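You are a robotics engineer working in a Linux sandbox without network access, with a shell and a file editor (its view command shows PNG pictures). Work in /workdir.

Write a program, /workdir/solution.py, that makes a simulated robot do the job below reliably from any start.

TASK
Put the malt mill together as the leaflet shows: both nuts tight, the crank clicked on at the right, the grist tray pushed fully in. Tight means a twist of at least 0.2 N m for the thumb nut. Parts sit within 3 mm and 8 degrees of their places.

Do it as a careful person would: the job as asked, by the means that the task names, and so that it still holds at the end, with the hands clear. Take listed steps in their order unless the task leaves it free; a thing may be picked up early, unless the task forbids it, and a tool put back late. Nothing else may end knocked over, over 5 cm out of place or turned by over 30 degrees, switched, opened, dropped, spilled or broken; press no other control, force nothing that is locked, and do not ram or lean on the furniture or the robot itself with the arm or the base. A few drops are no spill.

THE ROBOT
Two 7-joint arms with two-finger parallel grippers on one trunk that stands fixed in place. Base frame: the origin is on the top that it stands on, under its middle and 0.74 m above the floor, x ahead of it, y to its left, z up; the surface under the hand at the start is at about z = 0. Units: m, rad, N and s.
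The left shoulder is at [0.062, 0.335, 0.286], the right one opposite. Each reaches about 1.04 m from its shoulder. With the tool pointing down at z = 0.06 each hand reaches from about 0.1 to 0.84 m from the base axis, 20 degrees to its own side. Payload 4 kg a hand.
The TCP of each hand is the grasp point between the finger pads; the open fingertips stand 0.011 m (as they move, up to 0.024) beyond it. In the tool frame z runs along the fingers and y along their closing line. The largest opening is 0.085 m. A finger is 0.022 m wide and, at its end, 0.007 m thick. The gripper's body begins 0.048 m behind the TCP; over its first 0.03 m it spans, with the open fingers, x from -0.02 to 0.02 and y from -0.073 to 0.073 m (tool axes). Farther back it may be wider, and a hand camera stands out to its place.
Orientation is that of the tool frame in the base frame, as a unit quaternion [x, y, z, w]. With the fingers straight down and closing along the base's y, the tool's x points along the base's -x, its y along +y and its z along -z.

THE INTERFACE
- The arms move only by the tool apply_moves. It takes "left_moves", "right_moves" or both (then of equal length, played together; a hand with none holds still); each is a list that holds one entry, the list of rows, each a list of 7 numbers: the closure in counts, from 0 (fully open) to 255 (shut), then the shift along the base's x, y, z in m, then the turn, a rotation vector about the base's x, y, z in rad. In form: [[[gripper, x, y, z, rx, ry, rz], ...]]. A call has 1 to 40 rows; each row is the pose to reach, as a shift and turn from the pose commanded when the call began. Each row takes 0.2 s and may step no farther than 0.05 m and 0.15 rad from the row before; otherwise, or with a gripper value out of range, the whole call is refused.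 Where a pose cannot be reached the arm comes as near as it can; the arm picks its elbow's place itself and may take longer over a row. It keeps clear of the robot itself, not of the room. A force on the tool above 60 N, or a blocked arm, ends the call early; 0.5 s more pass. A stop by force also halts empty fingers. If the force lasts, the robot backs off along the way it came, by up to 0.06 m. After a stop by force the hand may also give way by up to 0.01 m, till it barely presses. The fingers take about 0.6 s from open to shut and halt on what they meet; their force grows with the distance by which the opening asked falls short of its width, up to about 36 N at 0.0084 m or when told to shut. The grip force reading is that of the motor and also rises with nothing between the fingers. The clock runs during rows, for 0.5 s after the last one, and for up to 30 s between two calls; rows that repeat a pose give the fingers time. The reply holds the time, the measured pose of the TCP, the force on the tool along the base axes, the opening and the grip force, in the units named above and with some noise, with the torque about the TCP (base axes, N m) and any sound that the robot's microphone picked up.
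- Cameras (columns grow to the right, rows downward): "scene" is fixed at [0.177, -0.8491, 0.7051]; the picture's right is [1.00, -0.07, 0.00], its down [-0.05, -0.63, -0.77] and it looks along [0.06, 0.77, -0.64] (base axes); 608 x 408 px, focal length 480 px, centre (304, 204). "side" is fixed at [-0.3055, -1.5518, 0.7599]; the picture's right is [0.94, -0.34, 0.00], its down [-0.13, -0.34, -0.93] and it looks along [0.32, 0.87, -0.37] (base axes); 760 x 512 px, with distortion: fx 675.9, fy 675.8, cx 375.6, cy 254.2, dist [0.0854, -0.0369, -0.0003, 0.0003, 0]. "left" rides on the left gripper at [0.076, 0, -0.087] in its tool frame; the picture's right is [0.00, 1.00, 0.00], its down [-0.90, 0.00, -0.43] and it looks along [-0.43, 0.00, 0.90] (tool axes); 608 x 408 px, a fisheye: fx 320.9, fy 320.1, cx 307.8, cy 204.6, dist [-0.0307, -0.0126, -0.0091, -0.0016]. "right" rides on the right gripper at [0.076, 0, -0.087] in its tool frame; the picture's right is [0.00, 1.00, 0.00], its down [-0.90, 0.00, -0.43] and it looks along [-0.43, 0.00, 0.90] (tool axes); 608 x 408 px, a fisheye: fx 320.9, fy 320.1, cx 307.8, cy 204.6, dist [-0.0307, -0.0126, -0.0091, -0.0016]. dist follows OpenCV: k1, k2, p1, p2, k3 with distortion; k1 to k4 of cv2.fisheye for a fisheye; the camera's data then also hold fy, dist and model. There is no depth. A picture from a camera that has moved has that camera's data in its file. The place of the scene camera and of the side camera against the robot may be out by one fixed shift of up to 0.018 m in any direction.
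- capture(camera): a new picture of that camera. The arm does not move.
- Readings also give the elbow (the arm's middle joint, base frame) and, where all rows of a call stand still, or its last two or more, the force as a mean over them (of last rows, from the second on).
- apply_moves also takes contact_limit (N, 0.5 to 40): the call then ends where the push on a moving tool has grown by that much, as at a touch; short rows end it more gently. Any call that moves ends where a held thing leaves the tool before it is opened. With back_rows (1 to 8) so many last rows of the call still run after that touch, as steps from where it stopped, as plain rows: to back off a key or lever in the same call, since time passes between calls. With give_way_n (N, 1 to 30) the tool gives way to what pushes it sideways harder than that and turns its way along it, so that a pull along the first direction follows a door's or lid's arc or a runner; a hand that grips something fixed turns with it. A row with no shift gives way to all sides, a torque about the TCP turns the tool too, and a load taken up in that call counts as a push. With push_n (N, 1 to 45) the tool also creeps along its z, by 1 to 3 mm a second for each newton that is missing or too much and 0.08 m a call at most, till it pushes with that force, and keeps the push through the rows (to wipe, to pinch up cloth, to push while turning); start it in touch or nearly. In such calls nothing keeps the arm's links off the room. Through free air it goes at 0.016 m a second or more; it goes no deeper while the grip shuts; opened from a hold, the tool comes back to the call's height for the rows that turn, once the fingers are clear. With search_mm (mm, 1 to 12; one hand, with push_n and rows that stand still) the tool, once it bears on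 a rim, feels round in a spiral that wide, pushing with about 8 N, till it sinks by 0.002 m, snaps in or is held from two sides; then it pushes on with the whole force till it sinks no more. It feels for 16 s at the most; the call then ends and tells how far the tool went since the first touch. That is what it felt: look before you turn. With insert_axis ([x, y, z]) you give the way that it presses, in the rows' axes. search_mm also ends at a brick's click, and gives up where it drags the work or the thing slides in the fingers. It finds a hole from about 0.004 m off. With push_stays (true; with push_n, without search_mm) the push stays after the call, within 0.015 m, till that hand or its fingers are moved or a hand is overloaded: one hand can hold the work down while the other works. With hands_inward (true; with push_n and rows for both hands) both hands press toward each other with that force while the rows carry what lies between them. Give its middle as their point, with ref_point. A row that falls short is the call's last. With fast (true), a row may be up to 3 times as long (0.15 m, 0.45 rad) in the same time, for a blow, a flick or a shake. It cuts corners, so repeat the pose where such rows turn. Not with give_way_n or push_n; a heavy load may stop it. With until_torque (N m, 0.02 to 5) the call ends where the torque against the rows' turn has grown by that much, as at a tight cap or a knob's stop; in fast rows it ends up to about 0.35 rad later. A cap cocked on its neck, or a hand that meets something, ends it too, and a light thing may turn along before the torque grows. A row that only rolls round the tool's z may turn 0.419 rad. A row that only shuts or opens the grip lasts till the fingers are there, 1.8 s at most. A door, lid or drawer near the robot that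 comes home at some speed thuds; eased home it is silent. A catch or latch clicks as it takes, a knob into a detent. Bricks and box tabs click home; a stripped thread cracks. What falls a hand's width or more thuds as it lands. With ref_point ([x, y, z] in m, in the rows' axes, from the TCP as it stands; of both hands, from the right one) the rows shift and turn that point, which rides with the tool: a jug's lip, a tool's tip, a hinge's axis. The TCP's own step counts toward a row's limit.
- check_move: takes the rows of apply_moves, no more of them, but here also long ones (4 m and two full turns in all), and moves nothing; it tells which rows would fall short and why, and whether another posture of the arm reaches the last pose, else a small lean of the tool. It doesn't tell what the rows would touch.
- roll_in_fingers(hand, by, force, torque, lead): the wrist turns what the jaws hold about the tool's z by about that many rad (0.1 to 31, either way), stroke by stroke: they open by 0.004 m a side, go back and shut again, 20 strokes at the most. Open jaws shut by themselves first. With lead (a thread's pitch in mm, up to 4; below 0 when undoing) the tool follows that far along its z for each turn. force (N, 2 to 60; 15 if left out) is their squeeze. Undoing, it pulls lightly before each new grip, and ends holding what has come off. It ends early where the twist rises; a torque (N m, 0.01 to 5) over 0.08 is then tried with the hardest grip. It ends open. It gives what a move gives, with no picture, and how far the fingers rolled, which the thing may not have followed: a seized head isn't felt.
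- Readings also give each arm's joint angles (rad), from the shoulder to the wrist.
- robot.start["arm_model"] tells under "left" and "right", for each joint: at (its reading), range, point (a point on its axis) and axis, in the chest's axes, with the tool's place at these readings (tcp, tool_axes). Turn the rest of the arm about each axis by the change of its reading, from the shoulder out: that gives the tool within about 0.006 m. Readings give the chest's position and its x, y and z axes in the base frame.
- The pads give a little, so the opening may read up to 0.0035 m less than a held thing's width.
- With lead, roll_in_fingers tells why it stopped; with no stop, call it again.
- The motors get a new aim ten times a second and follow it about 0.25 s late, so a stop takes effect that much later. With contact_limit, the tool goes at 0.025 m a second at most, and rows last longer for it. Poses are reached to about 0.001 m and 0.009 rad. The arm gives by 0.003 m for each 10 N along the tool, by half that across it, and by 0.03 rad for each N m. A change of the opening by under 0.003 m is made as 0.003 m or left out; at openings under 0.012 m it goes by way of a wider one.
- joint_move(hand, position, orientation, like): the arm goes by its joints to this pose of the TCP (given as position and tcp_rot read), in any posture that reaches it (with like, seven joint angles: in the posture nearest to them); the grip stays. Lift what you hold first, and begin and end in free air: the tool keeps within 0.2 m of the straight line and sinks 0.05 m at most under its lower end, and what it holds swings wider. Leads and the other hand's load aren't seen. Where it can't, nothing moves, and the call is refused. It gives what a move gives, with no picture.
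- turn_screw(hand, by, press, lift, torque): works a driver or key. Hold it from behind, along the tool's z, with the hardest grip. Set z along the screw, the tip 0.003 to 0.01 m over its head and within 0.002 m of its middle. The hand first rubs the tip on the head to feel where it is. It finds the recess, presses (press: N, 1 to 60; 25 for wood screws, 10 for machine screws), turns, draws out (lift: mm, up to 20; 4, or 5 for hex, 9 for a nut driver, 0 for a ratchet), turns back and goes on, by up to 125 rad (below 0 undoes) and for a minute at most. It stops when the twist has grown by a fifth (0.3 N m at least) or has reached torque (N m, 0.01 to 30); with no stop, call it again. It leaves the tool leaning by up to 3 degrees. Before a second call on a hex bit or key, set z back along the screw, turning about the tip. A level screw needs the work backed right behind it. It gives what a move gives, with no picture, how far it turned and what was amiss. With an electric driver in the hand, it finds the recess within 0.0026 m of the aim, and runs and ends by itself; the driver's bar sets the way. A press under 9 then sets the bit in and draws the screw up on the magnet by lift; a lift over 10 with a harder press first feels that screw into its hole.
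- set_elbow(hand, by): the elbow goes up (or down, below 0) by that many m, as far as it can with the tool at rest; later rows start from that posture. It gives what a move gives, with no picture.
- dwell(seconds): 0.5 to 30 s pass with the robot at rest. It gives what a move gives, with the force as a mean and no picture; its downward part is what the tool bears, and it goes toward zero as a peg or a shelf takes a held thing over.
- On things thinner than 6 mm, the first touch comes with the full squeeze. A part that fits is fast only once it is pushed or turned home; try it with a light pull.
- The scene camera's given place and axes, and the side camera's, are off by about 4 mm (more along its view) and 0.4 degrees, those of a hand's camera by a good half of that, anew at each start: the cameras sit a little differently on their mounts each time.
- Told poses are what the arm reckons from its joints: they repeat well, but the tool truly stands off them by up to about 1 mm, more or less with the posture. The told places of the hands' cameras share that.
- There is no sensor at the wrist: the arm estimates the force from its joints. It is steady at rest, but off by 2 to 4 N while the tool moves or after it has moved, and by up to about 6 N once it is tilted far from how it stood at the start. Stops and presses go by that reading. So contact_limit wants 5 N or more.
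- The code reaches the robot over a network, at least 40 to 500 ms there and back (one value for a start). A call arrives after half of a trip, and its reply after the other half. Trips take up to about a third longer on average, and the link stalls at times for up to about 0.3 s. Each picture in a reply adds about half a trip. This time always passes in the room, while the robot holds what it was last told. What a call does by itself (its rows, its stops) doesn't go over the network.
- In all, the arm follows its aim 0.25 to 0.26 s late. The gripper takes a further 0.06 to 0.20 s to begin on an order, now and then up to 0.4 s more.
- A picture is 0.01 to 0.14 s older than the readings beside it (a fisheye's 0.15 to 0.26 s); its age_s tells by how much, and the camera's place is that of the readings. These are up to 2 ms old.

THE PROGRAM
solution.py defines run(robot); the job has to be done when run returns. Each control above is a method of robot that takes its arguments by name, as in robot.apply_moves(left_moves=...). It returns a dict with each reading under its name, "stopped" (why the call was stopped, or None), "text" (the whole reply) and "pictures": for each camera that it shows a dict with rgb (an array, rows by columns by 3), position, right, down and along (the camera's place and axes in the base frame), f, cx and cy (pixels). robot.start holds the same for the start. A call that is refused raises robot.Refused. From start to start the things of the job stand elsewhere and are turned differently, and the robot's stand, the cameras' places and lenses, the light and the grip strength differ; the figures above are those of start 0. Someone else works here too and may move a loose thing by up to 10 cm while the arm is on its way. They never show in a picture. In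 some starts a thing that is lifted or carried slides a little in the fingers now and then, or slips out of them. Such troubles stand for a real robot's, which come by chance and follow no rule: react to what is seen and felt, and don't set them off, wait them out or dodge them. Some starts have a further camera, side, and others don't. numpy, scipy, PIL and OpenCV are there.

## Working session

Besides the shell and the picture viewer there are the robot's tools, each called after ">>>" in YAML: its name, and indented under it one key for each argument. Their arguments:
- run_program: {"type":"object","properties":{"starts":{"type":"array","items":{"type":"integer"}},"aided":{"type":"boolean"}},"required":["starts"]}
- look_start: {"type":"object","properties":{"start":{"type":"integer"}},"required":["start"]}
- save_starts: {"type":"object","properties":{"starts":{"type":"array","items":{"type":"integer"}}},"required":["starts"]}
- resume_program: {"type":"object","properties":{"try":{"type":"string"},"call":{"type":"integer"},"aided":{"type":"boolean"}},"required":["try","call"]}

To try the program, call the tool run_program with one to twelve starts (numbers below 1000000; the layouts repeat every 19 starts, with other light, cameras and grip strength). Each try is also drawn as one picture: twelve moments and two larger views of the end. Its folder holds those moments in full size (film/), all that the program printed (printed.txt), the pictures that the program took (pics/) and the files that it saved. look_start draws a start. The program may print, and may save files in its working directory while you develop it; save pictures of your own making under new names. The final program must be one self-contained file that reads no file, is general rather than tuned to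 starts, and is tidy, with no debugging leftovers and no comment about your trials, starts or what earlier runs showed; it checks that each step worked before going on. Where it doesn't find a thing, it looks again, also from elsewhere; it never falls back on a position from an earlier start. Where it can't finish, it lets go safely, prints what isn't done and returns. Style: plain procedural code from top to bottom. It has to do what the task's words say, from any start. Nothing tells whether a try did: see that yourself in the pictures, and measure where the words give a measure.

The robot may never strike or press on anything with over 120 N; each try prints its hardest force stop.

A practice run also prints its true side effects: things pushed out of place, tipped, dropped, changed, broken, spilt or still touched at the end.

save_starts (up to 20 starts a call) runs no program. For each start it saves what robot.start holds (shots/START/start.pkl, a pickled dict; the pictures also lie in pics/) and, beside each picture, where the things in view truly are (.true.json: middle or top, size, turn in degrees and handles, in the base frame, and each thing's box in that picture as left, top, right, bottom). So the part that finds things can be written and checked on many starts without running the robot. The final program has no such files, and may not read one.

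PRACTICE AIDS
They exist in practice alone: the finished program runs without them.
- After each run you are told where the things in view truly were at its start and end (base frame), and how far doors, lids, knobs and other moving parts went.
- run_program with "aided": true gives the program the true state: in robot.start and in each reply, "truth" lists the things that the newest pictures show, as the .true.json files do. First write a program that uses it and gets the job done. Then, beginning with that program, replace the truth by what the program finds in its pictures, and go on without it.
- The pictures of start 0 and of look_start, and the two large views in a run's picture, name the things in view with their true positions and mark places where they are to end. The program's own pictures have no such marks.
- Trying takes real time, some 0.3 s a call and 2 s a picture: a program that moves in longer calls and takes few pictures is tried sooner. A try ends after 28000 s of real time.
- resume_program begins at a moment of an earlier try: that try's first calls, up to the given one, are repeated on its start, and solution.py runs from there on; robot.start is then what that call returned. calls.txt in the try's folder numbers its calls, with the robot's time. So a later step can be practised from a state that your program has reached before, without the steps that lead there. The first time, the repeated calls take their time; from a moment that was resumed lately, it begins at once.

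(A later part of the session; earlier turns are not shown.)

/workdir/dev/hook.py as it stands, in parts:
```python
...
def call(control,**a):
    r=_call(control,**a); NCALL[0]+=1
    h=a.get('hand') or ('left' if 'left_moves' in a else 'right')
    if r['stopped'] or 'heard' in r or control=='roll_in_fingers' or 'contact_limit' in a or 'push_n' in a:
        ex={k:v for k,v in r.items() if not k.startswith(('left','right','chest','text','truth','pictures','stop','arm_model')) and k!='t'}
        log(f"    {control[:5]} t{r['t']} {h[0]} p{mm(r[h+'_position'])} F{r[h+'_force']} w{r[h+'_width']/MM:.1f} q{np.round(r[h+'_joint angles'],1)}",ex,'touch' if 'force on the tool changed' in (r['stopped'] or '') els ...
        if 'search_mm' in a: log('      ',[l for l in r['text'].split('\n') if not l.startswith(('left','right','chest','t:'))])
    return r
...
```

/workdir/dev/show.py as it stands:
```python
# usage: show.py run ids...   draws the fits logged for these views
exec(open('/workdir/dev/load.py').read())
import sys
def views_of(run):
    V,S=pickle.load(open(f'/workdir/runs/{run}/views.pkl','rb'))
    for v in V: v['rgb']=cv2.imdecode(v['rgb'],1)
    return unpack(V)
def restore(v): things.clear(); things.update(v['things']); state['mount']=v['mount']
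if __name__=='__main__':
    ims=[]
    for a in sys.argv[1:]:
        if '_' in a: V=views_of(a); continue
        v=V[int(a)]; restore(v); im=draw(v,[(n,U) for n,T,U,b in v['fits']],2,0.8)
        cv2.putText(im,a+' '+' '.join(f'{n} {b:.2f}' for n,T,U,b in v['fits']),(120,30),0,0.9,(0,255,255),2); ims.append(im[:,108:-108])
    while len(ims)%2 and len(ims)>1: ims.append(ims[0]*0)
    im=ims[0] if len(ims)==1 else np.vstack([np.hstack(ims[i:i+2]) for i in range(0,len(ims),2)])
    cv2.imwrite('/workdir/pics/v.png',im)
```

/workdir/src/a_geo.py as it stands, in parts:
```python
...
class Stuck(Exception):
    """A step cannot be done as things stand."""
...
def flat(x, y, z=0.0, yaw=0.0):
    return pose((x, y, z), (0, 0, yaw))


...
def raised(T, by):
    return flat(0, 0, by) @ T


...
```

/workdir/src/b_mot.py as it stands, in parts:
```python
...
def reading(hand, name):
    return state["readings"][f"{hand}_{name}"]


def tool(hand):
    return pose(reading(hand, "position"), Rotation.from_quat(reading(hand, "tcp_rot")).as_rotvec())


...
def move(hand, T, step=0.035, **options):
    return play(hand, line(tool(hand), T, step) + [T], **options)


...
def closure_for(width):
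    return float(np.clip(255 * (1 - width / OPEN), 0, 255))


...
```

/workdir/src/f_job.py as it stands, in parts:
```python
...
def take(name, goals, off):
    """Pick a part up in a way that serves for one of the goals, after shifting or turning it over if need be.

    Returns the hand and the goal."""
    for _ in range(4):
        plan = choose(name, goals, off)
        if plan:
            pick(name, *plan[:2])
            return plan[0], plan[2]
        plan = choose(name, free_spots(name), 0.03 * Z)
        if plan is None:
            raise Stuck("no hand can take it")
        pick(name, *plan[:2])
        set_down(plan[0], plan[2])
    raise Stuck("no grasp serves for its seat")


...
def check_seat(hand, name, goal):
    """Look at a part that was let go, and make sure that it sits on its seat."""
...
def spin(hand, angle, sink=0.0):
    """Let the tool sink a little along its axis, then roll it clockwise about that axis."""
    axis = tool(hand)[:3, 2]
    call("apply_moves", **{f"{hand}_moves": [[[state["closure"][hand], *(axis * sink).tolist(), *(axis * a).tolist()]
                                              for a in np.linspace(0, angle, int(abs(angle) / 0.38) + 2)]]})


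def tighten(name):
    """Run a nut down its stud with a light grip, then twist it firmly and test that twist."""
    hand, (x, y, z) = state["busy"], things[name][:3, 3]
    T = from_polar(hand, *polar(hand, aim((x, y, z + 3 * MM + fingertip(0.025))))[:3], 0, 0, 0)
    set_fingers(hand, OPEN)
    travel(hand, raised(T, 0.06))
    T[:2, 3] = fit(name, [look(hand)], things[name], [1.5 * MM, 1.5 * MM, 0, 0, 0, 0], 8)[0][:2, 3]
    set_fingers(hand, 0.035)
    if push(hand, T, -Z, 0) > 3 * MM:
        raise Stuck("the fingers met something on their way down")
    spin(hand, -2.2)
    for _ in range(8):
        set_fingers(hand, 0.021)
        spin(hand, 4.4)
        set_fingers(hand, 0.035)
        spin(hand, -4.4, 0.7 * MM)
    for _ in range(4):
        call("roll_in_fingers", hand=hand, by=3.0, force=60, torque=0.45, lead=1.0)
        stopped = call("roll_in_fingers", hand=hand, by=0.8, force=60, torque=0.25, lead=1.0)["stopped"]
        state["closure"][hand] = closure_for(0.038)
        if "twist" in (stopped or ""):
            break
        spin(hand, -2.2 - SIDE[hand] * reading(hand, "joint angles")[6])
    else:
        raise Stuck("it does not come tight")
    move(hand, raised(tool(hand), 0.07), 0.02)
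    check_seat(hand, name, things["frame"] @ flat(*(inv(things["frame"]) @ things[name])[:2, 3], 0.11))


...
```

```bash
cd /workdir; grep -h "width" runs/*/log.txt | awk '{print int($4)}' | sort -n | uniq -c | tr '\n' ';'; echo; cut -c1-175 runs/022_start40/log.txt | sed -e 's/ q\[[^]]*\]//' | head -210
```

```text
     33 0;      1 23;      1 26;      8 27;      2 28;      1 29;     11 30;     18 31;      7 32;     22 33;     28 34;     21 35;     14 36;      8 37;     10 38;     12 39;      2 40;     18 43;     11 44;      3 45;
  calibrate t63.2 right
     0.52 (396.6,21.1,0.0) (-3.2,1.3,4.0)
  calibrate t91.0 left
     0.52 (397.0,18.8,0.0) (1.4,-0.5,0.7)
  parts {'trunk': '(0.0,0.0)', 'frame': '(397.0,18.8)', 'wall': '(399.1,18.0)', 'pipework': '(399.1,18.0)', 'leaflet': '(532.1,-41.9)', 'hopper': '(559.1,266.5)', 'tray': '(28
persist t91.0 lower_in roller
  choose roller of 1 cpu 1.8 checks 2 ('right', 'lean', 0, 0, 'to', '(397.0,18.8,91.5)', 0)
  pick t113.8 roller right cost 0.0 w34
    fit roller v[12] b0.32 d(-0.7,0.1,0.0) r(0.0,0.0,-2.4) at(445.3,-229.2,22.5)
    apply t125.5 r p(445.3,-228.9,36.8) F[0.5, 0.6, 0.2] w54.0 {} 
    width 0.034 grip 34.2
  bring t128.8 right
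    fit roller v[13] b0.48 d(0.9,0.0,-0.8) r(-0.1,-0.2,0.3) at(397.2,20.2,132.0)
    fit frame v[13] b0.50 d(-0.6,2.4,0.0) r(0.0,0.0,0.1) at(396.4,21.2,0.0)
    apply t138.7 r p(396.3,21.3,105.9) F[0.4, 0.1, -3.5] w34.0 {} touch
  release t138.7 right
  check_seat t141.6 right roller
    fit roller v[14] b0.51 d(0.0,2.6,0.5) r(-0.2,-0.1,-0.2) at(397.0,21.4,92.0)
    fit frame v[14] b0.52 d(-0.4,2.1,0.1) r(0.0,0.0,0.1) at(396.6,20.9,0.1)
  TRUTH [([0.397, 0.009, 0.092], 180.0, 90)]
persist t142.8 lower_in plate
  choose plate of 2 cpu 3.4 checks 2 ('right', 'lean', 0, 0, 'to', '(418.0,18.8,68.0)', 0)
  pick t142.8 plate right cost 0.0 w40
    fit plate v[15] b0.60 d(0.2,-0.6,0.0) r(0.0,0.0,-0.7) at(265.2,-109.4,4.0)
    apply t156.4 r p(265.5,-109.2,68.3) F[1.0, 0.9, 0.5] w58.0 {} 
    width 0.04 grip 34.8
  bring t159.1 right
    fit plate v[16] b0.51 d(-0.6,0.3,0.5) r(0.1,0.2,-0.3) at(418.7,19.6,112.5)
    fit frame v[16] b0.54 d(-0.4,2.1,0.2) r(0.0,0.0,0.0) at(396.6,20.9,0.2)
    apply t172.8 r p(416.2,20.6,132.7) F[0.0, 0.8, 0.2] w40.0 {} touch
  release t172.8 right
  check_seat t176.2 right plate
    fit plate v[17] b0.76 d(0.2,2.4,-1.0) r(-0.3,-0.2,0.1) at(418.2,21.3,67.1)
    fit frame v[17] b0.53 d(-0.3,2.2,0.2) r(0.0,0.0,0.1) at(396.6,21.0,0.2)
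  TRUTH [([0.418, 0.02, 0.096], 90.0, 0)]
persist t177.3 lower_in cap 1
  choose cap 1 of 4 cpu 2.4 checks 2 ('right', 'lean', 0, 0, 'to', '(397.0,58.8,98.0)', 0)
  pick t177.3 cap 1 right cost 0.0 w62
    fit cap 1 v[18] b0.67 d(0.2,1.2,0.0) r(0.0,0.0,0.4) at(246.6,-11.1,0.0)
    apply t191.2 r p(247.1,-11.0,20.9) F[-0.2, 0.8, 0.1] w76.0 {} 
    width 0.062 grip 34.9
  bring t194.4 right
    apply t197.0 r p(282.8,11.8,80.8) F[0.0, 0.8, -0.3] w0.0 {} stopped in row 7 (right hand): the held thing left the tool; the commande
PRINT cap 1: it slipped out of the fingers
  free_hand t197.0
  find_again t199.7 cap 1
    suspects [19, 20, 21] ['(269.4,-2.1,6.0)', '(350.6,11.0,78.9)']
    closely [22, 23, 24] 0.68 ('(268.9,0.2,5.9)', 0)
  choose cap 1 of 4 cpu 1.9 checks 2 ('right', 'lean', 0, 0, 'to', '(397.0,58.8,98.0)', 0)
  pick t253.9 cap 1 right cost 0.0 w62
    fit cap 1 v[25] b0.72 d(0.3,-0.0,0.0) r(0.0,0.0,-0.1) at(269.1,0.2,0.0)
    apply t271.3 r p(269.2,0.1,20.7) F[0.4, 1.3, -0.6] w76.4 {} 
    width 0.062 grip 34.8
  bring t274.5 right
    fit cap 1 v[26] b0.61 d(0.5,0.4,0.2) r(-0.1,-1.4,-0.5) at(396.9,59.3,139.1)
    fit frame v[26] b0.50 d(-0.0,2.3,0.5) r(0.0,0.0,0.1) at(396.9,21.1,0.5)
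    apply t285.2 r p(396.0,59.9,119.6) F[0.5, 0.1, -0.2] w62.0 {} touch
  release t285.2 right
  check_seat t288.2 right cap 1
    fit cap 1 v[27] b0.61 d(-0.7,2.2,-0.8) r(-0.4,-0.3,-0.0) at(396.3,61.1,97.2)
    fit frame v[27] b0.55 d(-0.3,2.2,-0.1) r(0.0,0.0,0.1) at(396.7,21.0,-0.1)
  TRUTH [([0.201, 0.318, 0.006], -90.0, 0), ([0.397, 0.06, 0.104], -90.0, 0)]
persist t289.1 lower_in cap 2
  choose cap 2 of 2 cpu 1.4 checks 2 ('right', 'lean', 11, 11, 'to', '(397.0,-21.2,98.0)', 0)
  pick t289.1 cap 2 right cost 0.0 w62
    fit cap 2 v[28] b0.69 d(-1.6,1.9,0.0) r(0.0,0.0,0.0) at(200.3,318.8,0.0)
    apply t300.2 r p(200.3,316.4,21.3) F[-0.4, 0.1, 0.7] w76.4 {} 
PRINT cap 2: the fingers did not close on it as they should
  free_hand t301.9
  find_again t305.1 cap 2
    suspects [29, 30, 31] ['(152.7,389.4,6.0)']
    closely [32, 33, 34] 0.65 ('(152.3,389.1,6.0)', 0)
  choose cap 2 of 2 cpu 2.4 checks 2 ('right', 'lean', 56, 56, 'to', '(397.0,-21.2,98.0)', 0)
  pick t360.1 cap 2 right cost 0.1 w62
    fit cap 2 v[35] b0.80 d(-2.3,2.0,0.0) r(0.0,0.0,0.2) at(150.0,391.1,0.0)
    apply t380.4 r p(156.2,384.0,19.4) F[0.9, 0.9, -1.1] w76.0 {} 
    width 0.062 grip 34.8
  bring t383.6 right
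    fit cap 2 v[36] b0.66 d(-0.1,0.2,0.8) r(-0.2,-0.7,0.0) at(397.0,-20.5,139.5)
    fit frame v[36] b0.55 d(-0.4,2.9,0.2) r(0.0,0.0,0.0) at(396.6,21.8,0.2)
    apply t396.1 r p(395.9,-28.2,118.2) F[-1.4, 2.4, 1.8] w62.0 {} touch
  release t396.1 right
  check_seat t399.1 right cap 2
    fit cap 2 v[37] b0.64 d(-0.7,2.7,0.0) r(-0.4,-0.3,-0.2) at(396.3,-18.4,98.0)
    fit frame v[37] b0.60 d(-0.4,2.7,0.2) r(0.0,0.0,0.1) at(396.6,21.6,0.2)
  TRUTH [([0.397, -0.02, 0.104], -90.0, 0), ([0.397, 0.06, 0.104], -90.0, 0)]
persist t400.1 lower_in nut 1
  choose nut 1 of 16 cpu 2.1 checks 2 ('right', 'lean', 0, 0, 'to', '(376.0,58.8,116.0)', 0)
  pick t400.1 nut 1 right cost 0.0 w25
    fit nut 1 v[38] b0.71 d(-0.8,1.2,0.0) r(0.0,0.0,0.0) at(309.0,154.1,0.0)
    apply t413.4 r p(308.7,153.7,26.3) F[-0.3, 0.2, 0.0] w42.8 {} 
    width 0.0256 grip 34.6
  bring t416.7 right
    fit nut 1 v[39] b0.55 d(0.1,0.1,-0.5) r(-0.0,-1.4,0.0) at(376.0,59.2,140.1)
    fit frame v[39] b0.50 d(-0.2,2.2,-0.0) r(0.0,0.0,0.0) at(396.8,21.0,-0.0)
    apply t425.0 r p(375.0,60.1,142.8) F[0.5, -0.4, 0.8] w25.6 {} touch
  release t425.0 right
  check_seat t427.9 right nut 1
    fit nut 1 v[40] b0.65 d(-0.4,2.1,0.4) r(-1.2,-0.5,-0.0) at(375.6,60.9,116.4)
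    fit frame v[40] b0.56 d(-0.3,2.3,-0.1) r(0.0,0.0,0.0) at(396.7,21.1,-0.1)
  TRUTH [([0.376, 0.06, 0.123], 129.0, 0), ([0.455, 0.136, 0.007], -57.0, 0)]
persist t429.1 tighten nut 1
    fit nut 1 v[41] b0.60 d(-0.0,2.0,0.0) r(0.0,0.0,0.0) at(376.0,60.8,116.0)
    apply t436.8 r p(376.3,61.1,142.4) F[-0.1, 1.0, 0.2] w34.4 {} 
    roll_ t539.2 r p(374.6,60.5,136.6) F[1.0, 0.6, -0.6] w38.4 {'fingers rolled': 3.002, 'strokes': 2} 
    roll_ t553.1 r p(374.6,60.4,136.5) F[0.6, 0.7, 0.7] w39.2 {'fingers rolled': 0.349, 'strokes': 2} the twist at the wrist rose to the 
  check_seat t555.0 right nut 1
    fit nut 1 v[42] b0.59 d(-0.4,2.0,0.6) r(-0.6,0.6,-0.0) at(375.6,60.8,110.6)
    fit frame v[42] b0.47 d(-0.3,2.3,0.2) r(0.0,0.0,-0.0) at(396.7,21.2,0.3)
  TRUTH [([0.376, 0.06, 0.117], 103.0, 0), ([0.455, 0.136, 0.007], -57.0, 0)]
persist t556.2 lower_in nut 2
  choose nut 2 of 8 cpu 2.1 checks 2 ('right', 'lean', 0, 0, 'to', '(376.0,-21.2,116.0)', 0)
  pick t556.2 nut 2 right cost 0.0 w25
    fit nut 2 v[43] b0.70 d(-1.1,2.0,0.0) r(0.0,0.0,0.0) at(454.4,137.9,0.0)
    apply t569.3 r p(455.4,137.5,26.6) F[-0.6, 2.0, 0.6] w42.4 {} 
    width 0.0252 grip 35.0
  bring t572.3 right
    fit nut 2 v[44] b0.58 d(-0.3,0.2,-0.4) r(-0.4,-1.3,0.0) at(376.4,-22.4,140.5)
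    fit frame v[44] b0.54 d(-0.4,2.4,-0.2) r(0.0,0.0,0.1) at(396.6,21.2,-0.2)
    fit nut 2 v[45] b0.60 d(0.0,0.3,-0.3) r(-0.3,-0.3,0.0) at(375.4,-19.1,140.0)
    fit frame v[45] b0.53 d(-0.1,2.1,-0.2) r(0.0,0.0,0.1) at(396.8,20.9,-0.2)
    apply t584.4 r p(375.8,-19.4,142.1) F[-1.4, 0.4, -0.1] w25.2 {} touch
  release t584.4 right
  check_seat t587.4 right nut 2
    fit nut 2 v[46] b0.63 d(-0.4,2.0,0.2) r(-0.8,-0.2,-0.0) at(375.5,-19.1,116.3)
    fit frame v[46] b0.51 d(-0.4,2.0,0.1) r(0.0,0.0,0.1) at(396.6,20.9,0.1)
  TRUTH [([0.376, 0.06, 0.117], 103.0, 0), ([0.376, -0.02, 0.123], -59.0, 0)]
persist t588.5 tighten nut 2
    fit nut 2 v[47] b0.59 d(-0.4,2.0,0.0) r(0.0,0.0,0.0) at(375.6,-19.2,116.0)
    apply t596.6 r p(375.4,-19.4,143.0) F[0.1, 0.1, -0.8] w34.8 {} 
    roll_ t707.0 r p(375.3,-19.6,136.1) F[-0.4, 0.5, -0.3] w38.0 {'fingers rolled': 2.391, 'strokes': 3} the twist at the wrist rose to t
    roll_ t719.6 r p(375.2,-20.1,135.0) F[-0.8, 0.4, -0.9] w38.0 {'fingers rolled': 0.017, 'strokes': 2} the twist at the wrist rose to t
  check_seat t721.6 right nut 2
    fit nut 2 v[48] b0.57 d(-0.1,1.9,0.2) r(-1.0,0.2,-0.0) at(375.9,-19.3,110.2)
    fit frame v[48] b0.49 d(-0.2,1.9,-0.1) r(0.0,0.0,0.2) at(396.8,20.7,-0.1)
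  TRUTH [([0.376, 0.06, 0.117], 103.0, 0), ([0.376, -0.02, 0.117], -89.0, 0)]
persist t723.0 lower_in hopper
  choose hopper of 2 cpu 4.2 checks 2 ('left', 'lean', 0, 0, 'to', '(418.0,18.8,110.0)', 0)
  pick t733.5 hopper left cost 0.0 w2
    fit hopper v[49] b0.66 d(-0.5,0.0,0.0) r(0.0,0.0,0.3) at(558.6,266.5,0.0)
    apply t747.0 l p(517.0,279.0,89.8) F[-0.5, 0.6, 1.1] w22.0 {} 
    width 0.0028 grip 30.3
  bring t749.8 left
    fit hopper v[50] b0.65 d(-1.2,-0.2,1.1) r(0.1,-0.7,0.2) at(417.4,17.3,136.2)
    fit frame v[50] b0.50 d(0.6,-0.4,-0.0) r(0.0,0.0,0.0) at(397.6,18.5,-0.0)
    apply t764.2 l p(462.7,19.5,200.5) F[-0.8, 0.1, -0.2] w2.8 {} touch
  release t764.2 left
  check_seat t767.4 left hopper
    fit hopper v[51] b0.74 d(-0.1,-0.6,-0.2) r(-0.6,0.1,-0.1) at(417.9,18.2,109.8)
    fit frame v[51] b0.61 d(0.4,-0.5,-0.0) r(0.0,0.0,-0.1) at(397.4,18.3,-0.0)
  TRUTH [([0.418, 0.02, 0.152], 90.0, 0)]
persist t768.9 lower_in guard
  choose guard of 2 cpu 2.7 checks 2 ('left', 'lean', 0, 0, 'to', '(418.0,18.8,174.0)', 0)
  pick t768.9 guard left cost 0.0 w16
    fit guard v[52] b0.50 d(-0.0,0.3,0.0) r(0.0,0.0,0.1) at(401.8,286.4,0.0)
    apply t782.1 l p(401.8,285.6,35.9) F[-0.2, 0.6, 0.4] w38.4 {} 
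    width 0.016 grip 35.0
  bring t784.9 left
    apply t788.3 l p(435.0,119.1,256.3) F[-0.3, 1.6, -0.3] w0.0 {'heard': 'thud'} stopped in row 12 (left hand): the held thing left the 
PRINT guard: it slipped out of the fingers
  free_hand t788.3
  find_again t791.5 guard
    suspects [53, 54, 55] ['(432.9,156.5,13.8)']
    closely [56, 57, 58] 0.51 ('(433.1,156.8,13.8)', 0)
  choose guard of 2 cpu 3.6 checks 4 ('left', 'lean', 0, 0, 'to', '(418.0,18.8,174.0)', 0)
  pick t829.7 guard left cost 0.0 w16
    fit guard v[59] b0.51 d(0.1,-0.0,0.0) r(0.0,0.0,-0.0) at(433.2,156.7,0.0)
    apply t847.4 l p(433.2,155.7,35.5) F[-0.5, 0.0, 1.0] w38.0 {} 
    width 0.016 grip 35.0
  bring t850.2 left
    fit guard v[60] b0.44 d(0.2,-0.1,-0.7) r(-0.0,-0.2,-0.0) at(417.6,17.3,208.1)
    fit frame v[60] b0.49 d(0.1,-0.3,0.1) r(0.0,0.0,-0.1) at(397.1,18.5,0.2)
    apply t860.6 l p(417.4,18.2,210.4) F[-0.6, 0.0, 1.2] w16.0 {} touch
  release t860.6 left
  check_seat t863.7 left guard
    fit guard v[61] b0.42 d(-0.3,-0.7,0.3) r(-0.1,-0.0,-0.3) at(417.7,18.2,174.3)
    fit frame v[61] b0.56 d(0.3,-0.5,0.1) r(0.0,0.0,0.1) at(397.2,18.3,0.1)
  TRUTH [([0.418, 0.019, 0.188], -90.0, 0)]
persist t864.9 click_on crank
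  choose crank of 6 cpu 2.3 checks 2 ('right', 'lean', 11, 11, 'to', '(397.0,-36.2,91.5)', 0)
  pick t875.5 crank right cost 0.0 w21
    fit crank v[62] b0.46 d(-0.1,0.2,0.0) r(0.0,0.0,0.1) at(338.6,-126.4,10.9)
    apply t887.0 r p(384.7,-186.2,29.5) F[-0.3, 0.2, 0.7] w38.8 {} 
    width 0.022 grip 35.1
  bring t889.8 right
    apply t891.3 r p(413.6,-161.3,120.0) F[0.4, -0.4, -0.3] w0.0 {} stopped in row 4 (right hand): the held thing left the tool; the comm
PRINT crank: it slipped out of the fingers
  free_hand t891.3
  find_again t894.0 crank
    suspects [63, 64, 65] ['(384.8,-163.8,10.9)', '(390.0,20.6,185.9)']
    closely [66, 67, 68] 0.41 ('(385.1,-163.7,10.9)', 0)
  choose crank of 6 cpu 1.6 checks 2 ('right', 'lean', 11, 11, 'to', '(397.0,-36.2,91.5)', 0)
  pick t930.5 crank right cost 0.0 w21
    fit crank v[69] b0.44 d(-0.2,0.6,0.0) r(0.0,0.0,0.2) at(368.4,-122.1,10.9)
    apply t944.3 r p(400.2,-190.5,30.4) F[-2.4, 0.2, 4.3] w39.6 {} 
    width 0.022 grip 34.8
  bring t947.0 right
    fit crank v[70] b0.45 d(0.3,0.3,-0.2) r(-0.5,0.9,0.1) at(397.9,-67.9,91.9)
    fit frame v[70] b0.43 d(-0.5,2.2,-0.0) r(0.0,0.0,0.0) at(396.5,21.1,-0.0)
    apply t955.3 r p(457.2,-79.5,110.3) F[0.0, -0.1, -0.1] w22.0 {} touch
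    apply t957.0 r p(457.3,-77.2,110.1) F[0.2, 0.0, -0.5] w22.0 {'heard': 'snap'} touch
  release t957.0 right
  TRUTH [([0.396, -0.067, 0.062], 180.0, 90)]
persist t960.0 let_hang crank
    fit crank v[71] b0.06 d(0.3,-0.6,-0.6) r(0.0,-0.5,0.0) at(396.4,-36.8,91.2)
    fit crank v[71] b0.12 d(0.1,-0.5,-0.6) r(-0.0,-2.7,0.0) at(396.3,-36.7,91.4)
    fit crank v[71] b0.09 d(-0.9,2.1,-0.9) r(-0.0,-0.5,0.0) at(396.1,-34.0,92.4)
    fit crank v[71] b0.33 d(-0.7,-0.5,-0.8) r(-0.0,0.8,0.0) at(396.1,-36.6,92.2)
    fit crank v[71] b0.29 d(-0.3,0.3,-0.6) r(0.0,-7.0,-0.0) at(396.3,-35.8,91.8)
    fit crank v[71] b0.15 d(-0.5,-0.3,-0.6) r(0.0,1.1,-0.0) at(396.4,-36.5,92.0)
```

```bash
cd /workdir; python3 - <<'E'
import re
p='src/f_job.py'; s=open(p).read()
old=s[s.index('    for _ in range(4):\n        call("roll_in_fingers"'):s.index('    move(hand, raised(tool(hand), 0.07), 0.02)\n    check_seat(hand, name, things["frame"] @ flat(*(inv')]
new='''    for _ in range(5):
        stopped = call("roll_in_fingers", hand=hand, by=4.0, force=60, torque=0.25, lead=1.0)["stopped"]
        state["closure"][hand] = closure_for(0.038)
        if "twist" in (stopped or ""):
            break
        spin(hand, -2.2 - SIDE[hand] * reading(hand, "joint angles")[6])
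    else:
        raise Stuck("it does not come tight")
    call("roll_in_fingers", hand=hand, by=1.0, force=60, torque=0.42, lead=1.0)
'''
s=s.replace(old,new).replace('"""Run a nut down its stud with a light grip, then twist it firmly and test that twist."""','"""Run a nut down its stud with a light grip, turn on till its twist is felt, and give it a firm last twist."""')
open(p,'w').write(s)
E
sed -n '/^def tighten/,/^def on_shaft/p' src/f_job.py; cat dev/t16.py; cut -c1-175 runs/022_start38/log.txt | sed -e 's/ q\[[^]]*\]//' | sed -n '/click_on/,$p'
```

```text
def tighten(name):
    """Run a nut down its stud with a light grip, turn on till its twist is felt, and give it a firm last twist."""
    hand, (x, y, z) = state["busy"], things[name][:3, 3]
    T = from_polar(hand, *polar(hand, aim((x, y, z + 3 * MM + fingertip(0.025))))[:3], 0, 0, 0)
    set_fingers(hand, OPEN)
    travel(hand, raised(T, 0.06))
    T[:2, 3] = fit(name, [look(hand)], things[name], [1.5 * MM, 1.5 * MM, 0, 0, 0, 0], 8)[0][:2, 3]
    set_fingers(hand, 0.035)
    if push(hand, T, -Z, 0) > 3 * MM:
        raise Stuck("the fingers met something on their way down")
    spin(hand, -2.2)
    for _ in range(8):
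        set_fingers(hand, 0.021)
        spin(hand, 4.4)
        set_fingers(hand, 0.035)
        spin(hand, -4.4, 0.7 * MM)
    for _ in range(5):
        stopped = call("roll_in_fingers", hand=hand, by=4.0, force=60, torque=0.25, lead=1.0)["stopped"]
        state["closure"][hand] = closure_for(0.038)
        if "twist" in (stopped or ""):
            break
        spin(hand, -2.2 - SIDE[hand] * reading(hand, "joint angles")[6])
    else:
        raise Stuck("it does not come tight")
    call("roll_in_fingers", hand=hand, by=1.0, force=60, torque=0.42, lead=1.0)
    move(hand, raised(tool(hand), 0.07), 0.02)
    check_seat(hand, name, things["frame"] @ flat(*(inv(things["frame"]) @ things[name])[:2, 3], 0.11))


def on_shaft(angle):
# offline planning for each rest of each part at a few places (all rows taken as reachable)
exec(open('/workdir/dev/show.py').read().split("if __name__")[0])
V,S=pickle.load(open('/workdir/runs/020_start40/views.pkl','rb'))
feasible=lambda *a:True; use=lambda h:None
def tilt(T): return round(np.degrees(np.arccos(np.clip(T[2,2],-1,1))))
class Done(Exception): pass
def pick(name,hand,way): print(f"{hand[0]} w{way['width']/MM:.0f} c{way['cost']:.1f} lean{180-tilt(things[name]@way['tool'])}",end=' ')
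def set_down(hand,spot): things[NAME]=spot; print(f'-> down {tilt(spot)} |',end=' ')
def insert(hand,goal,off,b=0): print('-> seat',end=' '); raise Done
rd={}
for h in SIDE:
    T=from_polar(h,0.95*SIDE[h],0.33,0.40,0.5,0,0); rd.update({f'{h}_position':T[:3,3],f'{h}_tcp_rot':Rotation.from_matrix(T[:3,:3]).as_quat(),f'{h}_width':OPEN,f'{h}_joint angles':[0,0,0,0,0,0,0.5]})
for t,(step,NAME,th,st) in S.items():
    if step not in('lower_in','click_on') or NAME.endswith('2') or (len(sys.argv)>1 and NAME not in sys.argv[1:]): continue
    for rest in rests(NAME):
        for yaw in (0.4,2.2,4.0):
            things.clear(); things.update(th); things['pipework']=things['frame']; state.update(st); state['readings']=rd
            for k in list(things):
                if k!=NAME and k not in('frame','wall','trunk') and np.hypot(*(things[k][:2,3]-(0.22,0.1)))<0.14: things.pop(k)
            things[NAME]=flat(0.22,0.1,0,yaw)@rest; t0=time.time(); print(NAME,tilt(rest),yaw,':',end=' ')
            try: globals()[step](NAME)
            except Done: pass
            except Stuck as e: print('STUCK',e,end=' ')
            print(f'{time.time()-t0:.0f}s',flush=True)
persist t671.8 click_on crank
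  choose crank of 6 cpu 1.9 checks 2 ('right', 'lean', 11, 11, 'to', '(397.9,-84.6,91.5)', 0)
  pick t671.8 crank right cost 0.0 w21
    fit crank v[40] b0.51 d(0.6,-0.4,0.0) r(0.0,0.0,0.1) at(392.4,-135.2,10.9)
    apply t686.2 r p(463.7,-161.2,28.9) F[-0.1, -0.2, -1.6] w38.4 {} 
    width 0.0221 grip 33.6
  bring t689.0 right
    fit crank v[41] b0.43 d(-1.1,-0.1,0.0) r(-0.5,0.2,0.1) at(397.8,-115.5,91.5)
    fit frame v[41] b0.51 d(-1.1,-1.4,-0.4) r(0.0,0.0,-0.0) at(396.8,-30.9,-0.4)
    apply t697.1 r p(456.9,-133.7,110.2) F[0.9, -0.8, 0.3] w22.1 {} touch
    apply t698.8 r p(457.3,-131.8,109.9) F[-0.8, -4.2, -1.3] w22.1 {'heard': 'snap'} touch
  release t698.8 right
  TRUTH [([0.391, -0.117, 0.062], 180.0, 90)]
persist t701.6 let_hang crank
    fit crank v[42] b0.14 d(0.1,-2.8,-0.2) r(-0.0,0.7,0.0) at(397.7,-87.4,91.4)
    fit crank v[42] b0.13 d(0.1,-2.0,-0.3) r(0.0,-0.6,0.0) at(397.6,-86.6,91.4)
    fit crank v[42] b0.24 d(-0.0,0.9,-0.5) r(-0.0,-0.7,0.0) at(397.4,-83.7,91.5)
    fit crank v[42] b0.14 d(-0.1,1.6,-0.5) r(-0.0,1.3,-0.0) at(397.4,-83.0,91.6)
    fit crank v[42] b0.41 d(0.0,-2.6,-0.5) r(0.0,2.7,-0.0) at(397.4,-87.2,91.5)
    fit crank v[42] b0.17 d(0.1,-0.7,-0.4) r(0.0,-0.3,-0.0) at(397.5,-85.3,91.4)
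    fit crank v[42] b0.16 d(0.1,-0.1,-0.4) r(0.0,-4.5,-0.0) at(397.5,-84.6,91.4)
    apply t711.4 r p(386.1,-139.6,48.5) F[1.4, -1.2, -2.2] w45.1 {} 
    fit crank v[43] b0.18 d(0.5,-2.3,-0.5) r(-0.0,-1.4,0.0) at(397.4,-86.8,91.0)
    fit crank v[43] b0.16 d(-0.1,-1.2,-0.7) r(0.0,0.0,-0.0) at(397.2,-85.7,91.6)
    fit crank v[43] b0.38 d(0.6,-1.2,-1.3) r(0.0,1.9,0.0) at(396.6,-85.8,90.9)
    fit crank v[43] b0.38 d(-0.0,-2.5,-0.6) r(-0.0,-6.1,0.0) at(397.3,-87.0,91.5)
    fit crank v[43] b0.19 d(-0.2,1.3,-0.6) r(-0.0,1.5,0.0) at(397.3,-83.3,91.7)
    fit crank v[43] b0.21 d(-0.1,-0.1,-0.7) r(-0.0,-2.7,-0.0) at(397.2,-84.7,91.6)
    fit crank v[43] b0.16 d(-0.1,0.7,-0.7) r(-0.0,0.1,0.0) at(397.2,-83.9,91.6)
    apply t724.2 r p(404.3,-139.6,47.3) F[0.9, -2.8, -0.5] w45.1 {} 
    fit crank v[44] b0.18 d(1.2,-2.8,-0.5) r(0.0,-1.6,-0.0) at(397.4,-87.4,90.3)
    fit crank v[44] b0.16 d(0.1,-0.7,-1.0) r(-0.0,1.1,0.0) at(396.9,-85.3,91.4)
    fit crank v[44] b0.37 d(0.0,-2.5,-1.0) r(-0.0,2.1,0.0) at(396.9,-87.1,91.5)
    fit crank v[44] b0.37 d(-0.0,-2.7,-1.0) r(0.0,-6.5,0.0) at(396.9,-87.2,91.5)
    fit crank v[44] b0.16 d(-0.2,0.7,-1.1) r(0.0,1.1,0.0) at(396.8,-83.9,91.7)
    fit crank v[44] b0.20 d(-0.1,-0.6,-1.0) r(-0.0,-2.9,0.0) at(396.9,-85.2,91.6)
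    fit crank v[44] b0.14 d(-0.1,0.2,-1.0) r(-0.0,0.3,0.0) at(396.9,-84.4,91.6)
    apply t736.5 r p(404.5,-139.7,48.0) F[0.3, -1.7, -0.9] w45.1 {} 
    fit crank v[45] b0.12 d(0.5,-2.6,-0.2) r(-0.0,-0.2,-0.0) at(397.7,-87.2,91.0)
    fit crank v[45] b0.19 d(-0.3,-0.1,-0.3) r(0.0,2.5,-0.0) at(397.6,-84.7,91.8)
    fit crank v[45] b0.16 d(-0.6,1.2,-0.3) r(0.0,-0.8,0.0) at(397.6,-83.4,92.1)
    fit crank v[45] b0.15 d(0.6,-1.4,-0.9) r(-0.0,1.8,-0.0) at(397.0,-85.9,90.9)
    fit crank v[45] b0.37 d(-0.2,-2.3,-0.5) r(0.0,-2.3,-0.0) at(397.4,-86.8,91.7)
    fit crank v[45] b0.16 d(-0.1,-0.6,-0.5) r(0.0,-0.1,0.0) at(397.4,-85.1,91.6)
    fit crank v[45] b0.21 d(-0.3,-0.1,-0.4) r(-0.0,1.3,0.0) at(397.5,-84.6,91.8)
  TRUTH [([0.394, -0.117, 0.062], 180.0, 90)]
persist t743.5 slide_in tray
  choose tray of 1 cpu 0.9 checks 0 None
  choose tray of 96 cpu 1.4 checks 2 ('right', 'lean', 11, 11, 'to', '(200.0,50.0,0.0)', 0)
  pick t743.5 tray right cost 0.3 w58
    fit tray v[46] b0.53 d(-0.1,0.8,0.0) r(0.0,0.0,0.5) at(309.6,-415.4,0.0)
    apply t756.7 r p(310.5,-415.4,37.2) F[-0.5, 1.2, -1.2] w76.4 {} 
    width 0.0588 grip 33.9
  set_down t760.0 right
  bring t760.0 right
    fit tray v[47] b0.41 d(-1.4,0.9,0.8) r(-1.0,-0.8,-0.2) at(197.8,49.0,29.4)
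    fit frame v[47] b0.00 d(0.0,0.0,0.0) r(0.0,0.0,0.0) at(397.9,-29.6,0.0)
    apply t771.2 r p(201.7,50.7,38.0) F[0.1, -0.4, 1.3] w58.8 {} touch
  release t771.2 right
  choose tray of 1 cpu 1.4 checks 0 None
  choose tray of 96 cpu 0.9 checks 2 ('right', 'lean', 0, 0, 'to', '(260.0,200.0,0.0)', 0)
  pick t774.3 tray right cost 0.0 w8
    fit tray v[48] b0.64 d(1.1,-0.3,0.0) r(0.0,0.0,-0.4) at(201.1,49.7,0.0)
    apply t785.9 r p(143.4,50.0,38.3) F[0.8, -1.1, -1.2] w27.9 {} 
    width 0.008 grip 33.5
  set_down t788.5 right
  bring t788.5 right
    fit tray v[49] b0.64 d(1.0,1.2,0.1) r(-0.2,-0.3,-0.0) at(261.2,198.0,29.9)
    fit frame v[49] b0.00 d(0.0,0.0,0.0) r(0.0,0.0,0.0) at(397.9,-29.6,0.0)
    apply t796.8 r p(200.7,201.4,38.3) F[0.3, 0.9, 1.0] w8.0 {} touch
  release t796.8 right
  choose tray of 1 cpu 1.9 checks 2 ('right', 'lean', 0, 0, 'to', '(370.9,-29.6,10.0)', 0)
  pick t799.8 tray right cost 0.0 w8
    fit tray v[50] b0.59 d(-0.9,-0.0,0.0) r(0.0,0.0,0.2) at(259.1,200.0,0.0)
    apply t819.0 r p(200.5,199.7,38.5) F[0.5, 0.8, -1.9] w28.3 {} 
PRINT tray: the fingers did not close on it as they should
  free_hand t820.1
  find_again t823.1 tray
    suspects [51, 52, 53] ['(165.2,171.9,20.0)', '(200.2,180.8,29.2)', '(370.2,21.8,215.0)']
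    closely [54, 55, 56] 0.56 ('(165.5,172.1,20.0)', 0)
  choose tray of 1 cpu 2.3 checks 2 ('right', 'lean', 0, 0, 'to', '(370.9,-29.6,10.0)', 0)
  pick t882.9 tray right cost 0.0 w8
    fit tray v[57] b0.57 d(-1.0,-2.0,0.0) r(0.0,0.0,0.0) at(176.7,170.1,0.0)
    apply t901.9 r p(119.1,169.2,38.5) F[-0.4, 0.0, 1.2] w27.9 {} 
    width 0.008 grip 33.8
  bring t904.7 right
    fit tray v[58] b0.40 d(-4.6,-1.2,-0.3) r(1.1,-2.6,0.0) at(303.4,-31.9,10.4)
    fit frame v[58] b0.00 d(0.0,0.0,0.0) r(0.0,0.0,0.0) at(397.9,-29.6,0.0)
    fit tray v[59] b0.36 d(-0.2,-0.3,1.6) r(0.0,1.2,0.2) at(299.3,-30.0,7.6)
    fit frame v[59] b0.00 d(0.0,0.0,0.0) r(0.0,0.0,0.0) at(397.9,-29.6,0.0)
    apply t918.5 r p(310.3,-29.4,51.1) F[0.1, -2.5, -0.9] w8.0 {} 
    apply t920.2 r p(309.4,-29.0,43.2) F[-0.5, -0.8, 0.1] w8.0 {} touch
  release t920.2 right
  TRUTH [([0.354, -0.029, 0.024], -90.0, 0)]
persist t923.1 push_home tray
    apply t930.9 r p(312.2,-30.6,39.5) F[-0.3, -1.6, -1.1] w0.0 {} touch
  check_seat t932.6 right tray
    fit tray v[60] b0.61 d(-0.6,-0.7,-1.6) r(-0.4,0.6,-0.4) at(398.3,-30.3,2.4)
    fit frame v[60] b0.59 d(-0.6,-1.7,0.0) r(0.0,0.0,-0.0) at(397.3,-31.2,0.0)
  TRUTH [([0.385, -0.029, 0.024], -90.0, 0)]
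PRINT The mill is put together.
  free_hand t934.0
END t 944.0 real 888 None
```

```bash
cd /workdir; for r in 022_start40 022_start47 022_start50 020_start40 016_start1 016_start10; do echo == $r; sed -e 's/ q\[[^]]*\]//' runs/$r/log.txt | sed -n '/click_on/,/slide_in/p' | awk '!/fit crank/ || /b0\.[3-9]/' | cut -c1-150 | head -40; done
```

```text
== 022_start40
persist t864.9 click_on crank
  choose crank of 6 cpu 2.3 checks 2 ('right', 'lean', 11, 11, 'to', '(397.0,-36.2,91.5)', 0)
  pick t875.5 crank right cost 0.0 w21
    fit crank v[62] b0.46 d(-0.1,0.2,0.0) r(0.0,0.0,0.1) at(338.6,-126.4,10.9)
    apply t887.0 r p(384.7,-186.2,29.5) F[-0.3, 0.2, 0.7] w38.8 {} 
    width 0.022 grip 35.1
  bring t889.8 right
    apply t891.3 r p(413.6,-161.3,120.0) F[0.4, -0.4, -0.3] w0.0 {} stopped in row 4 (right hand): the held thing left the tool; the commanded pose is
PRINT crank: it slipped out of the fingers
  free_hand t891.3
  find_again t894.0 crank
    suspects [63, 64, 65] ['(384.8,-163.8,10.9)', '(390.0,20.6,185.9)']
    closely [66, 67, 68] 0.41 ('(385.1,-163.7,10.9)', 0)
  choose crank of 6 cpu 1.6 checks 2 ('right', 'lean', 11, 11, 'to', '(397.0,-36.2,91.5)', 0)
  pick t930.5 crank right cost 0.0 w21
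    fit crank v[69] b0.44 d(-0.2,0.6,0.0) r(0.0,0.0,0.2) at(368.4,-122.1,10.9)
    apply t944.3 r p(400.2,-190.5,30.4) F[-2.4, 0.2, 4.3] w39.6 {} 
    width 0.022 grip 34.8
  bring t947.0 right
    fit crank v[70] b0.45 d(0.3,0.3,-0.2) r(-0.5,0.9,0.1) at(397.9,-67.9,91.9)
    fit frame v[70] b0.43 d(-0.5,2.2,-0.0) r(0.0,0.0,0.0) at(396.5,21.1,-0.0)
    apply t955.3 r p(457.2,-79.5,110.3) F[0.0, -0.1, -0.1] w22.0 {} touch
    apply t957.0 r p(457.3,-77.2,110.1) F[0.2, 0.0, -0.5] w22.0 {'heard': 'snap'} touch
  release t957.0 right
  TRUTH [([0.396, -0.067, 0.062], 180.0, 90)]
persist t960.0 let_hang crank
    fit crank v[71] b0.33 d(-0.7,-0.5,-0.8) r(-0.0,0.8,0.0) at(396.1,-36.6,92.2)
  TRUTH [([0.396, -0.067, 0.062], 180.0, 90)]
persist t969.2 slide_in tray
== 022_start47
persist t642.4 click_on crank
  choose crank of 6 cpu 2.5 checks 2 ('right', 'lean', 11, 11, 'to', '(396.2,-85.3,91.5)', 0)
  pick t653.4 crank right cost 0.0 w21
    fit crank v[40] b0.41 d(-0.1,-0.4,0.0) r(0.0,0.0,-0.0) at(317.1,-182.8,10.9)
    apply t664.9 r p(366.0,-240.6,29.0) F[-1.9, -2.9, 0.8] w39.1 {} 
    width 0.0221 grip 43.8
  bring t667.7 right
    fit crank v[41] b0.42 d(0.2,0.1,0.1) r(-0.4,0.3,-0.5) at(396.6,-116.5,91.6)
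    fit frame v[41] b0.36 d(1.5,0.3,-0.1) r(0.0,0.0,-0.2) at(397.8,-30.0,-0.1)
    apply t676.2 r p(457.0,-132.6,109.2) F[0.1, -3.4, 0.4] w22.1 {} touch
    apply t677.9 r p(457.1,-130.8,109.5) F[0.5, -5.6, 1.0] w22.1 {'heard': 'snap'} touch
  release t677.9 right
  TRUTH [([0.39, -0.117, 0.063], 180.0, 90)]
persist t680.9 let_hang crank
    fit crank v[42] b0.32 d(0.2,-1.4,1.4) r(-0.0,4.7,0.0) at(397.5,-86.7,91.3)
    fit crank v[42] b0.31 d(0.2,-1.7,1.5) r(-0.0,-3.8,-0.0) at(397.6,-87.0,91.4)
    apply t696.0 r p(382.6,-139.8,49.4) F[-3.4, -3.3, -0.2] w44.9 {} 
    fit crank v[43] b0.31 d(0.4,-0.8,0.7) r(0.0,1.8,-0.0) at(396.9,-86.1,91.1)
    fit crank v[43] b0.32 d(-0.0,-1.6,1.1) r(0.0,-6.2,-0.0) at(397.3,-86.9,91.6)
    apply t709.2 r p(403.2,-139.8,47.9) F[-3.5, -3.9, -0.9] w44.9 {} 
    fit crank v[44] b0.31 d(0.4,-0.8,0.6) r(0.0,1.1,0.0) at(396.7,-86.1,91.1)
    apply t721.9 r p(403.5,-139.4,48.7) F[-3.8, -3.6, -0.5] w44.9 {} 
    fit crank v[45] b0.30 d(0.1,-1.1,1.2) r(-0.0,6.4,0.0) at(397.4,-86.4,91.4)
    fit crank v[45] b0.30 d(-0.1,-1.6,1.4) r(0.0,-1.9,-0.0) at(397.6,-86.9,91.6)
  TRUTH [([0.394, -0.117, 0.062], 180.0, 90)]
persist t729.0 slide_in tray
== 022_start50
persist t742.0 click_on crank
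  choose crank of 6 cpu 1.7 checks 2 ('left', 'lean', 11, 11, 'to', '(346.2,-34.9,91.5)', 0)
  pick t742.0 crank left cost 0.0 w21
    fit crank v[47] b0.45 d(-1.7,-0.6,0.0) r(0.0,0.0,-0.3) at(202.6,-187.6,10.9)
    apply t754.6 l p(247.0,-248.0,29.6) F[1.1, 0.0, 1.5] w39.3 {} 
    width 0.0219 grip 31.8
  bring t757.4 left
    fit crank v[48] b0.38 d(-1.8,0.7,-0.1) r(-1.0,0.6,0.3) at(345.9,-64.8,91.7)
    fit frame v[48] b0.55 d(-0.2,-0.5,-0.3) r(0.0,0.0,-0.1) at(345.9,19.6,-0.3)
    apply t766.9 l p(406.9,-82.9,111.6) F[0.4, -4.7, 0.0] w21.9 {} touch
    apply t768.6 l p(407.3,-80.1,112.9) F[1.5, -5.1, -2.5] w21.9 {'heard': 'snap'} touch
  release t768.6 left
  TRUTH [([0.347, -0.067, 0.062], 0.0, 90)]
persist t772.4 let_hang crank
    fit crank v[49] b0.37 d(-0.3,-2.3,1.0) r(0.0,7.3,0.0) at(347.2,-37.3,91.8)
    fit crank v[49] b0.36 d(-0.3,-2.2,1.0) r(0.0,-1.3,0.0) at(347.2,-37.1,91.8)
  TRUTH [([0.347, -0.067, 0.062], 0.0, 90)]
persist t789.4 slide_in tray
== 020_start40
persist t591.2 click_on crank
  pick t591.2 crank left cost 0.2 w21
    fit crank v[41] b0.46 d(-0.3,-1.9,0.0) r(0.0,0.0,0.0) at(338.6,-128.6,11.0)
    apply t601.5 l p(383.7,-188.5,29.3) F[-0.2, 1.5, 1.0] w39.6 {} 
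    width 0.022 grip 34.7
  bring t604.3 left
    apply t607.9 l p(456.7,-113.8,109.4) F[0.3, 0.3, 0.6] w0.0 {} stopped in row 14 (left hand): the held thing left the tool; the commanded pose is n
PRINT crank: it slipped out of the fingers
  free_hand t607.9
  find_again t611.0 crank
  find crank False
  find crank ('(406.7,-66.9,11.0)', '(0.0,0.0,-9.6)')
  pick t664.3 crank right cost 0.2 w21
    fit crank v[51] b0.45 d(0.3,1.7,0.0) r(0.0,0.0,0.2) at(407.0,-65.2,11.0)
    apply t678.9 r p(457.8,-120.6,29.0) F[-1.1, -0.3, 0.3] w38.8 {} 
    width 0.022 grip 35.3
  bring t681.5 right
    apply t684.1 r p(456.6,-114.3,138.6) F[-0.7, 0.9, 0.0] w0.0 {'heard': 'thud'} stopped in row 11 (right hand): the held thing left the tool; the co
PRINT crank: it slipped out of the fingers
  free_hand t684.1
  find_again t687.0 crank
  find crank ('(514.1,-33.0,11.0)', '(0.0,0.0,-73.3)')
  pick t699.0 crank right cost 0.6 w21
    fit crank v[55] b0.34 d(0.4,0.1,0.0) r(0.0,0.0,-0.0) at(514.5,-32.8,11.0)
    apply t711.1 r p(481.4,-105.1,26.3) F[-1.3, 1.2, 1.4] w38.8 {} 
    width 0.022 grip 35.0
  bring t713.8 right
    fit crank v[56] b0.40 d(1.1,0.5,1.7) r(-0.2,-2.0,0.3) at(397.3,-66.6,90.3)
    fit frame v[56] b0.49 d(-0.4,3.0,-0.1) r(0.0,0.0,-0.1) at(396.7,21.8,-0.1)
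    apply t726.6 r p(457.0,-89.1,106.2) F[0.9, -1.1, 1.4] w22.0 {} touch
    apply t728.2 r p(457.3,-87.3,106.3) F[0.0, -0.4, 0.4] w22.0 {'heard': 'snap'} touch
  release t728.2 right
  TRUTH [([0.393, -0.067, 0.062], 180.0, 90)]
persist t731.2 let_hang crank
    fit crank v[57] b0.37 d(-0.7,-0.2,-0.1) r(0.0,-0.3,-0.0) at(397.0,-36.4,92.2)
    apply t745.9 r p(388.8,-90.6,48.7) F[-1.8, 0.0, 1.0] w44.8 {} 
    fit crank v[58] b0.37 d(-0.5,-0.5,-0.0) r(-0.0,-1.3,0.0) at(397.0,-36.7,92.0)
    apply t758.4 r p(389.0,-91.7,47.9) F[-0.2, 1.0, 0.4] w44.8 {} 
    fit crank v[59] b0.36 d(-0.4,0.2,-0.3) r(-0.0,6.5,-0.0) at(396.8,-36.0,91.9)
    fit crank v[59] b0.37 d(-0.6,-0.4,-0.1) r(-0.0,-1.9,-0.0) at(397.0,-36.5,92.1)
== 016_start1
persist t743.3 click_on crank
  pick t743.3 crank right cost 0.2 w21
    fit crank v[42] b0.54 d(-0.2,-0.9,0.0) r(0.0,0.0,0.3) at(209.1,-135.9,11.0)
    apply_moves t759.6 r p(278.4,-167.7,29.1) F[-0.2, -0.8, 1.6] w39.2 {} 
    width 0.0216
  bring t762.3 right
    fit crank v[43] b0.43 d(-0.6,0.3,0.9) r(-0.5,0.7,0.3) at(396.8,-16.8,91.1)
    fit frame v[43] b0.50 d(-1.7,-2.2,-0.6) r(0.0,0.0,0.0) at(396.2,68.2,-0.6)
    fit crank v[44] b0.44 d(-0.1,-0.5,0.1) r(0.1,0.4,0.3) at(396.5,-19.2,91.2)
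    fit frame v[44] b0.50 d(-1.4,-2.4,-0.7) r(0.0,0.0,-0.0) at(396.6,68.0,-0.7)
    apply_moves t776.0 r p(463.6,-29.8,97.0) F[0.4, -6.3, 2.1] w21.6 {} 
    apply_moves t777.7 r p(463.9,-28.5,96.1) F[-1.1, -4.4, 1.7] w21.6 {} touch
    apply_moves t779.7 r p(464.1,-26.3,95.7) F[-2.1, -4.2, 1.8] w21.6 {'heard': 'snap'} touch
  release t779.7 right
  TRUTH [([0.394, -0.017, 0.062], 180.0, 90)]
persist t782.5 let_hang crank
    apply_moves t791.4 r p(398.4,-38.7,47.5) F[0.0, -1.0, 0.7] w60.5 {} 
  TRUTH [([0.398, -0.017, 0.062], 0.0, 90)]
persist t795.5 slide_in tray
== 016_start10
persist t769.5 click_on crank
  pick t769.5 crank right cost 0.2 w21
    fit crank v[42] b0.52 d(0.2,-0.0,0.0) r(0.0,0.0,-0.2) at(282.1,-270.4,11.0)
    apply_moves t792.1 r p(305.2,-343.5,29.1) F[-0.9, -0.2, 0.8] w39.3 {} 
    width 0.0216
  bring t795.1 right
    fit crank v[43] b0.42 d(-0.6,0.4,-0.5) r(-0.7,0.3,0.2) at(345.9,-166.9,91.5)
    fit frame v[43] b0.42 d(-0.4,0.7,0.1) r(0.0,0.0,0.1) at(346.0,-79.9,0.1)
    apply_moves t806.4 r p(412.1,-178.5,97.1) F[0.2, -9.9, 2.6] w21.6 {} 
    apply_moves t808.4 r p(412.5,-176.8,96.4) F[-1.4, -3.7, 1.4] w21.6 {'heard': 'snap'} touch
  release t808.4 right
  TRUTH [([0.345, -0.167, 0.062], 180.0, 90)]
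persist t811.9 let_hang crank
    apply_moves t821.5 r p(346.9,-189.6,47.6) F[-2.4, -2.1, -1.0] w60.4 {} 
  TRUTH [([0.347, -0.167, 0.062], 168.0, 90)]
persist t826.0 slide_in tray
```

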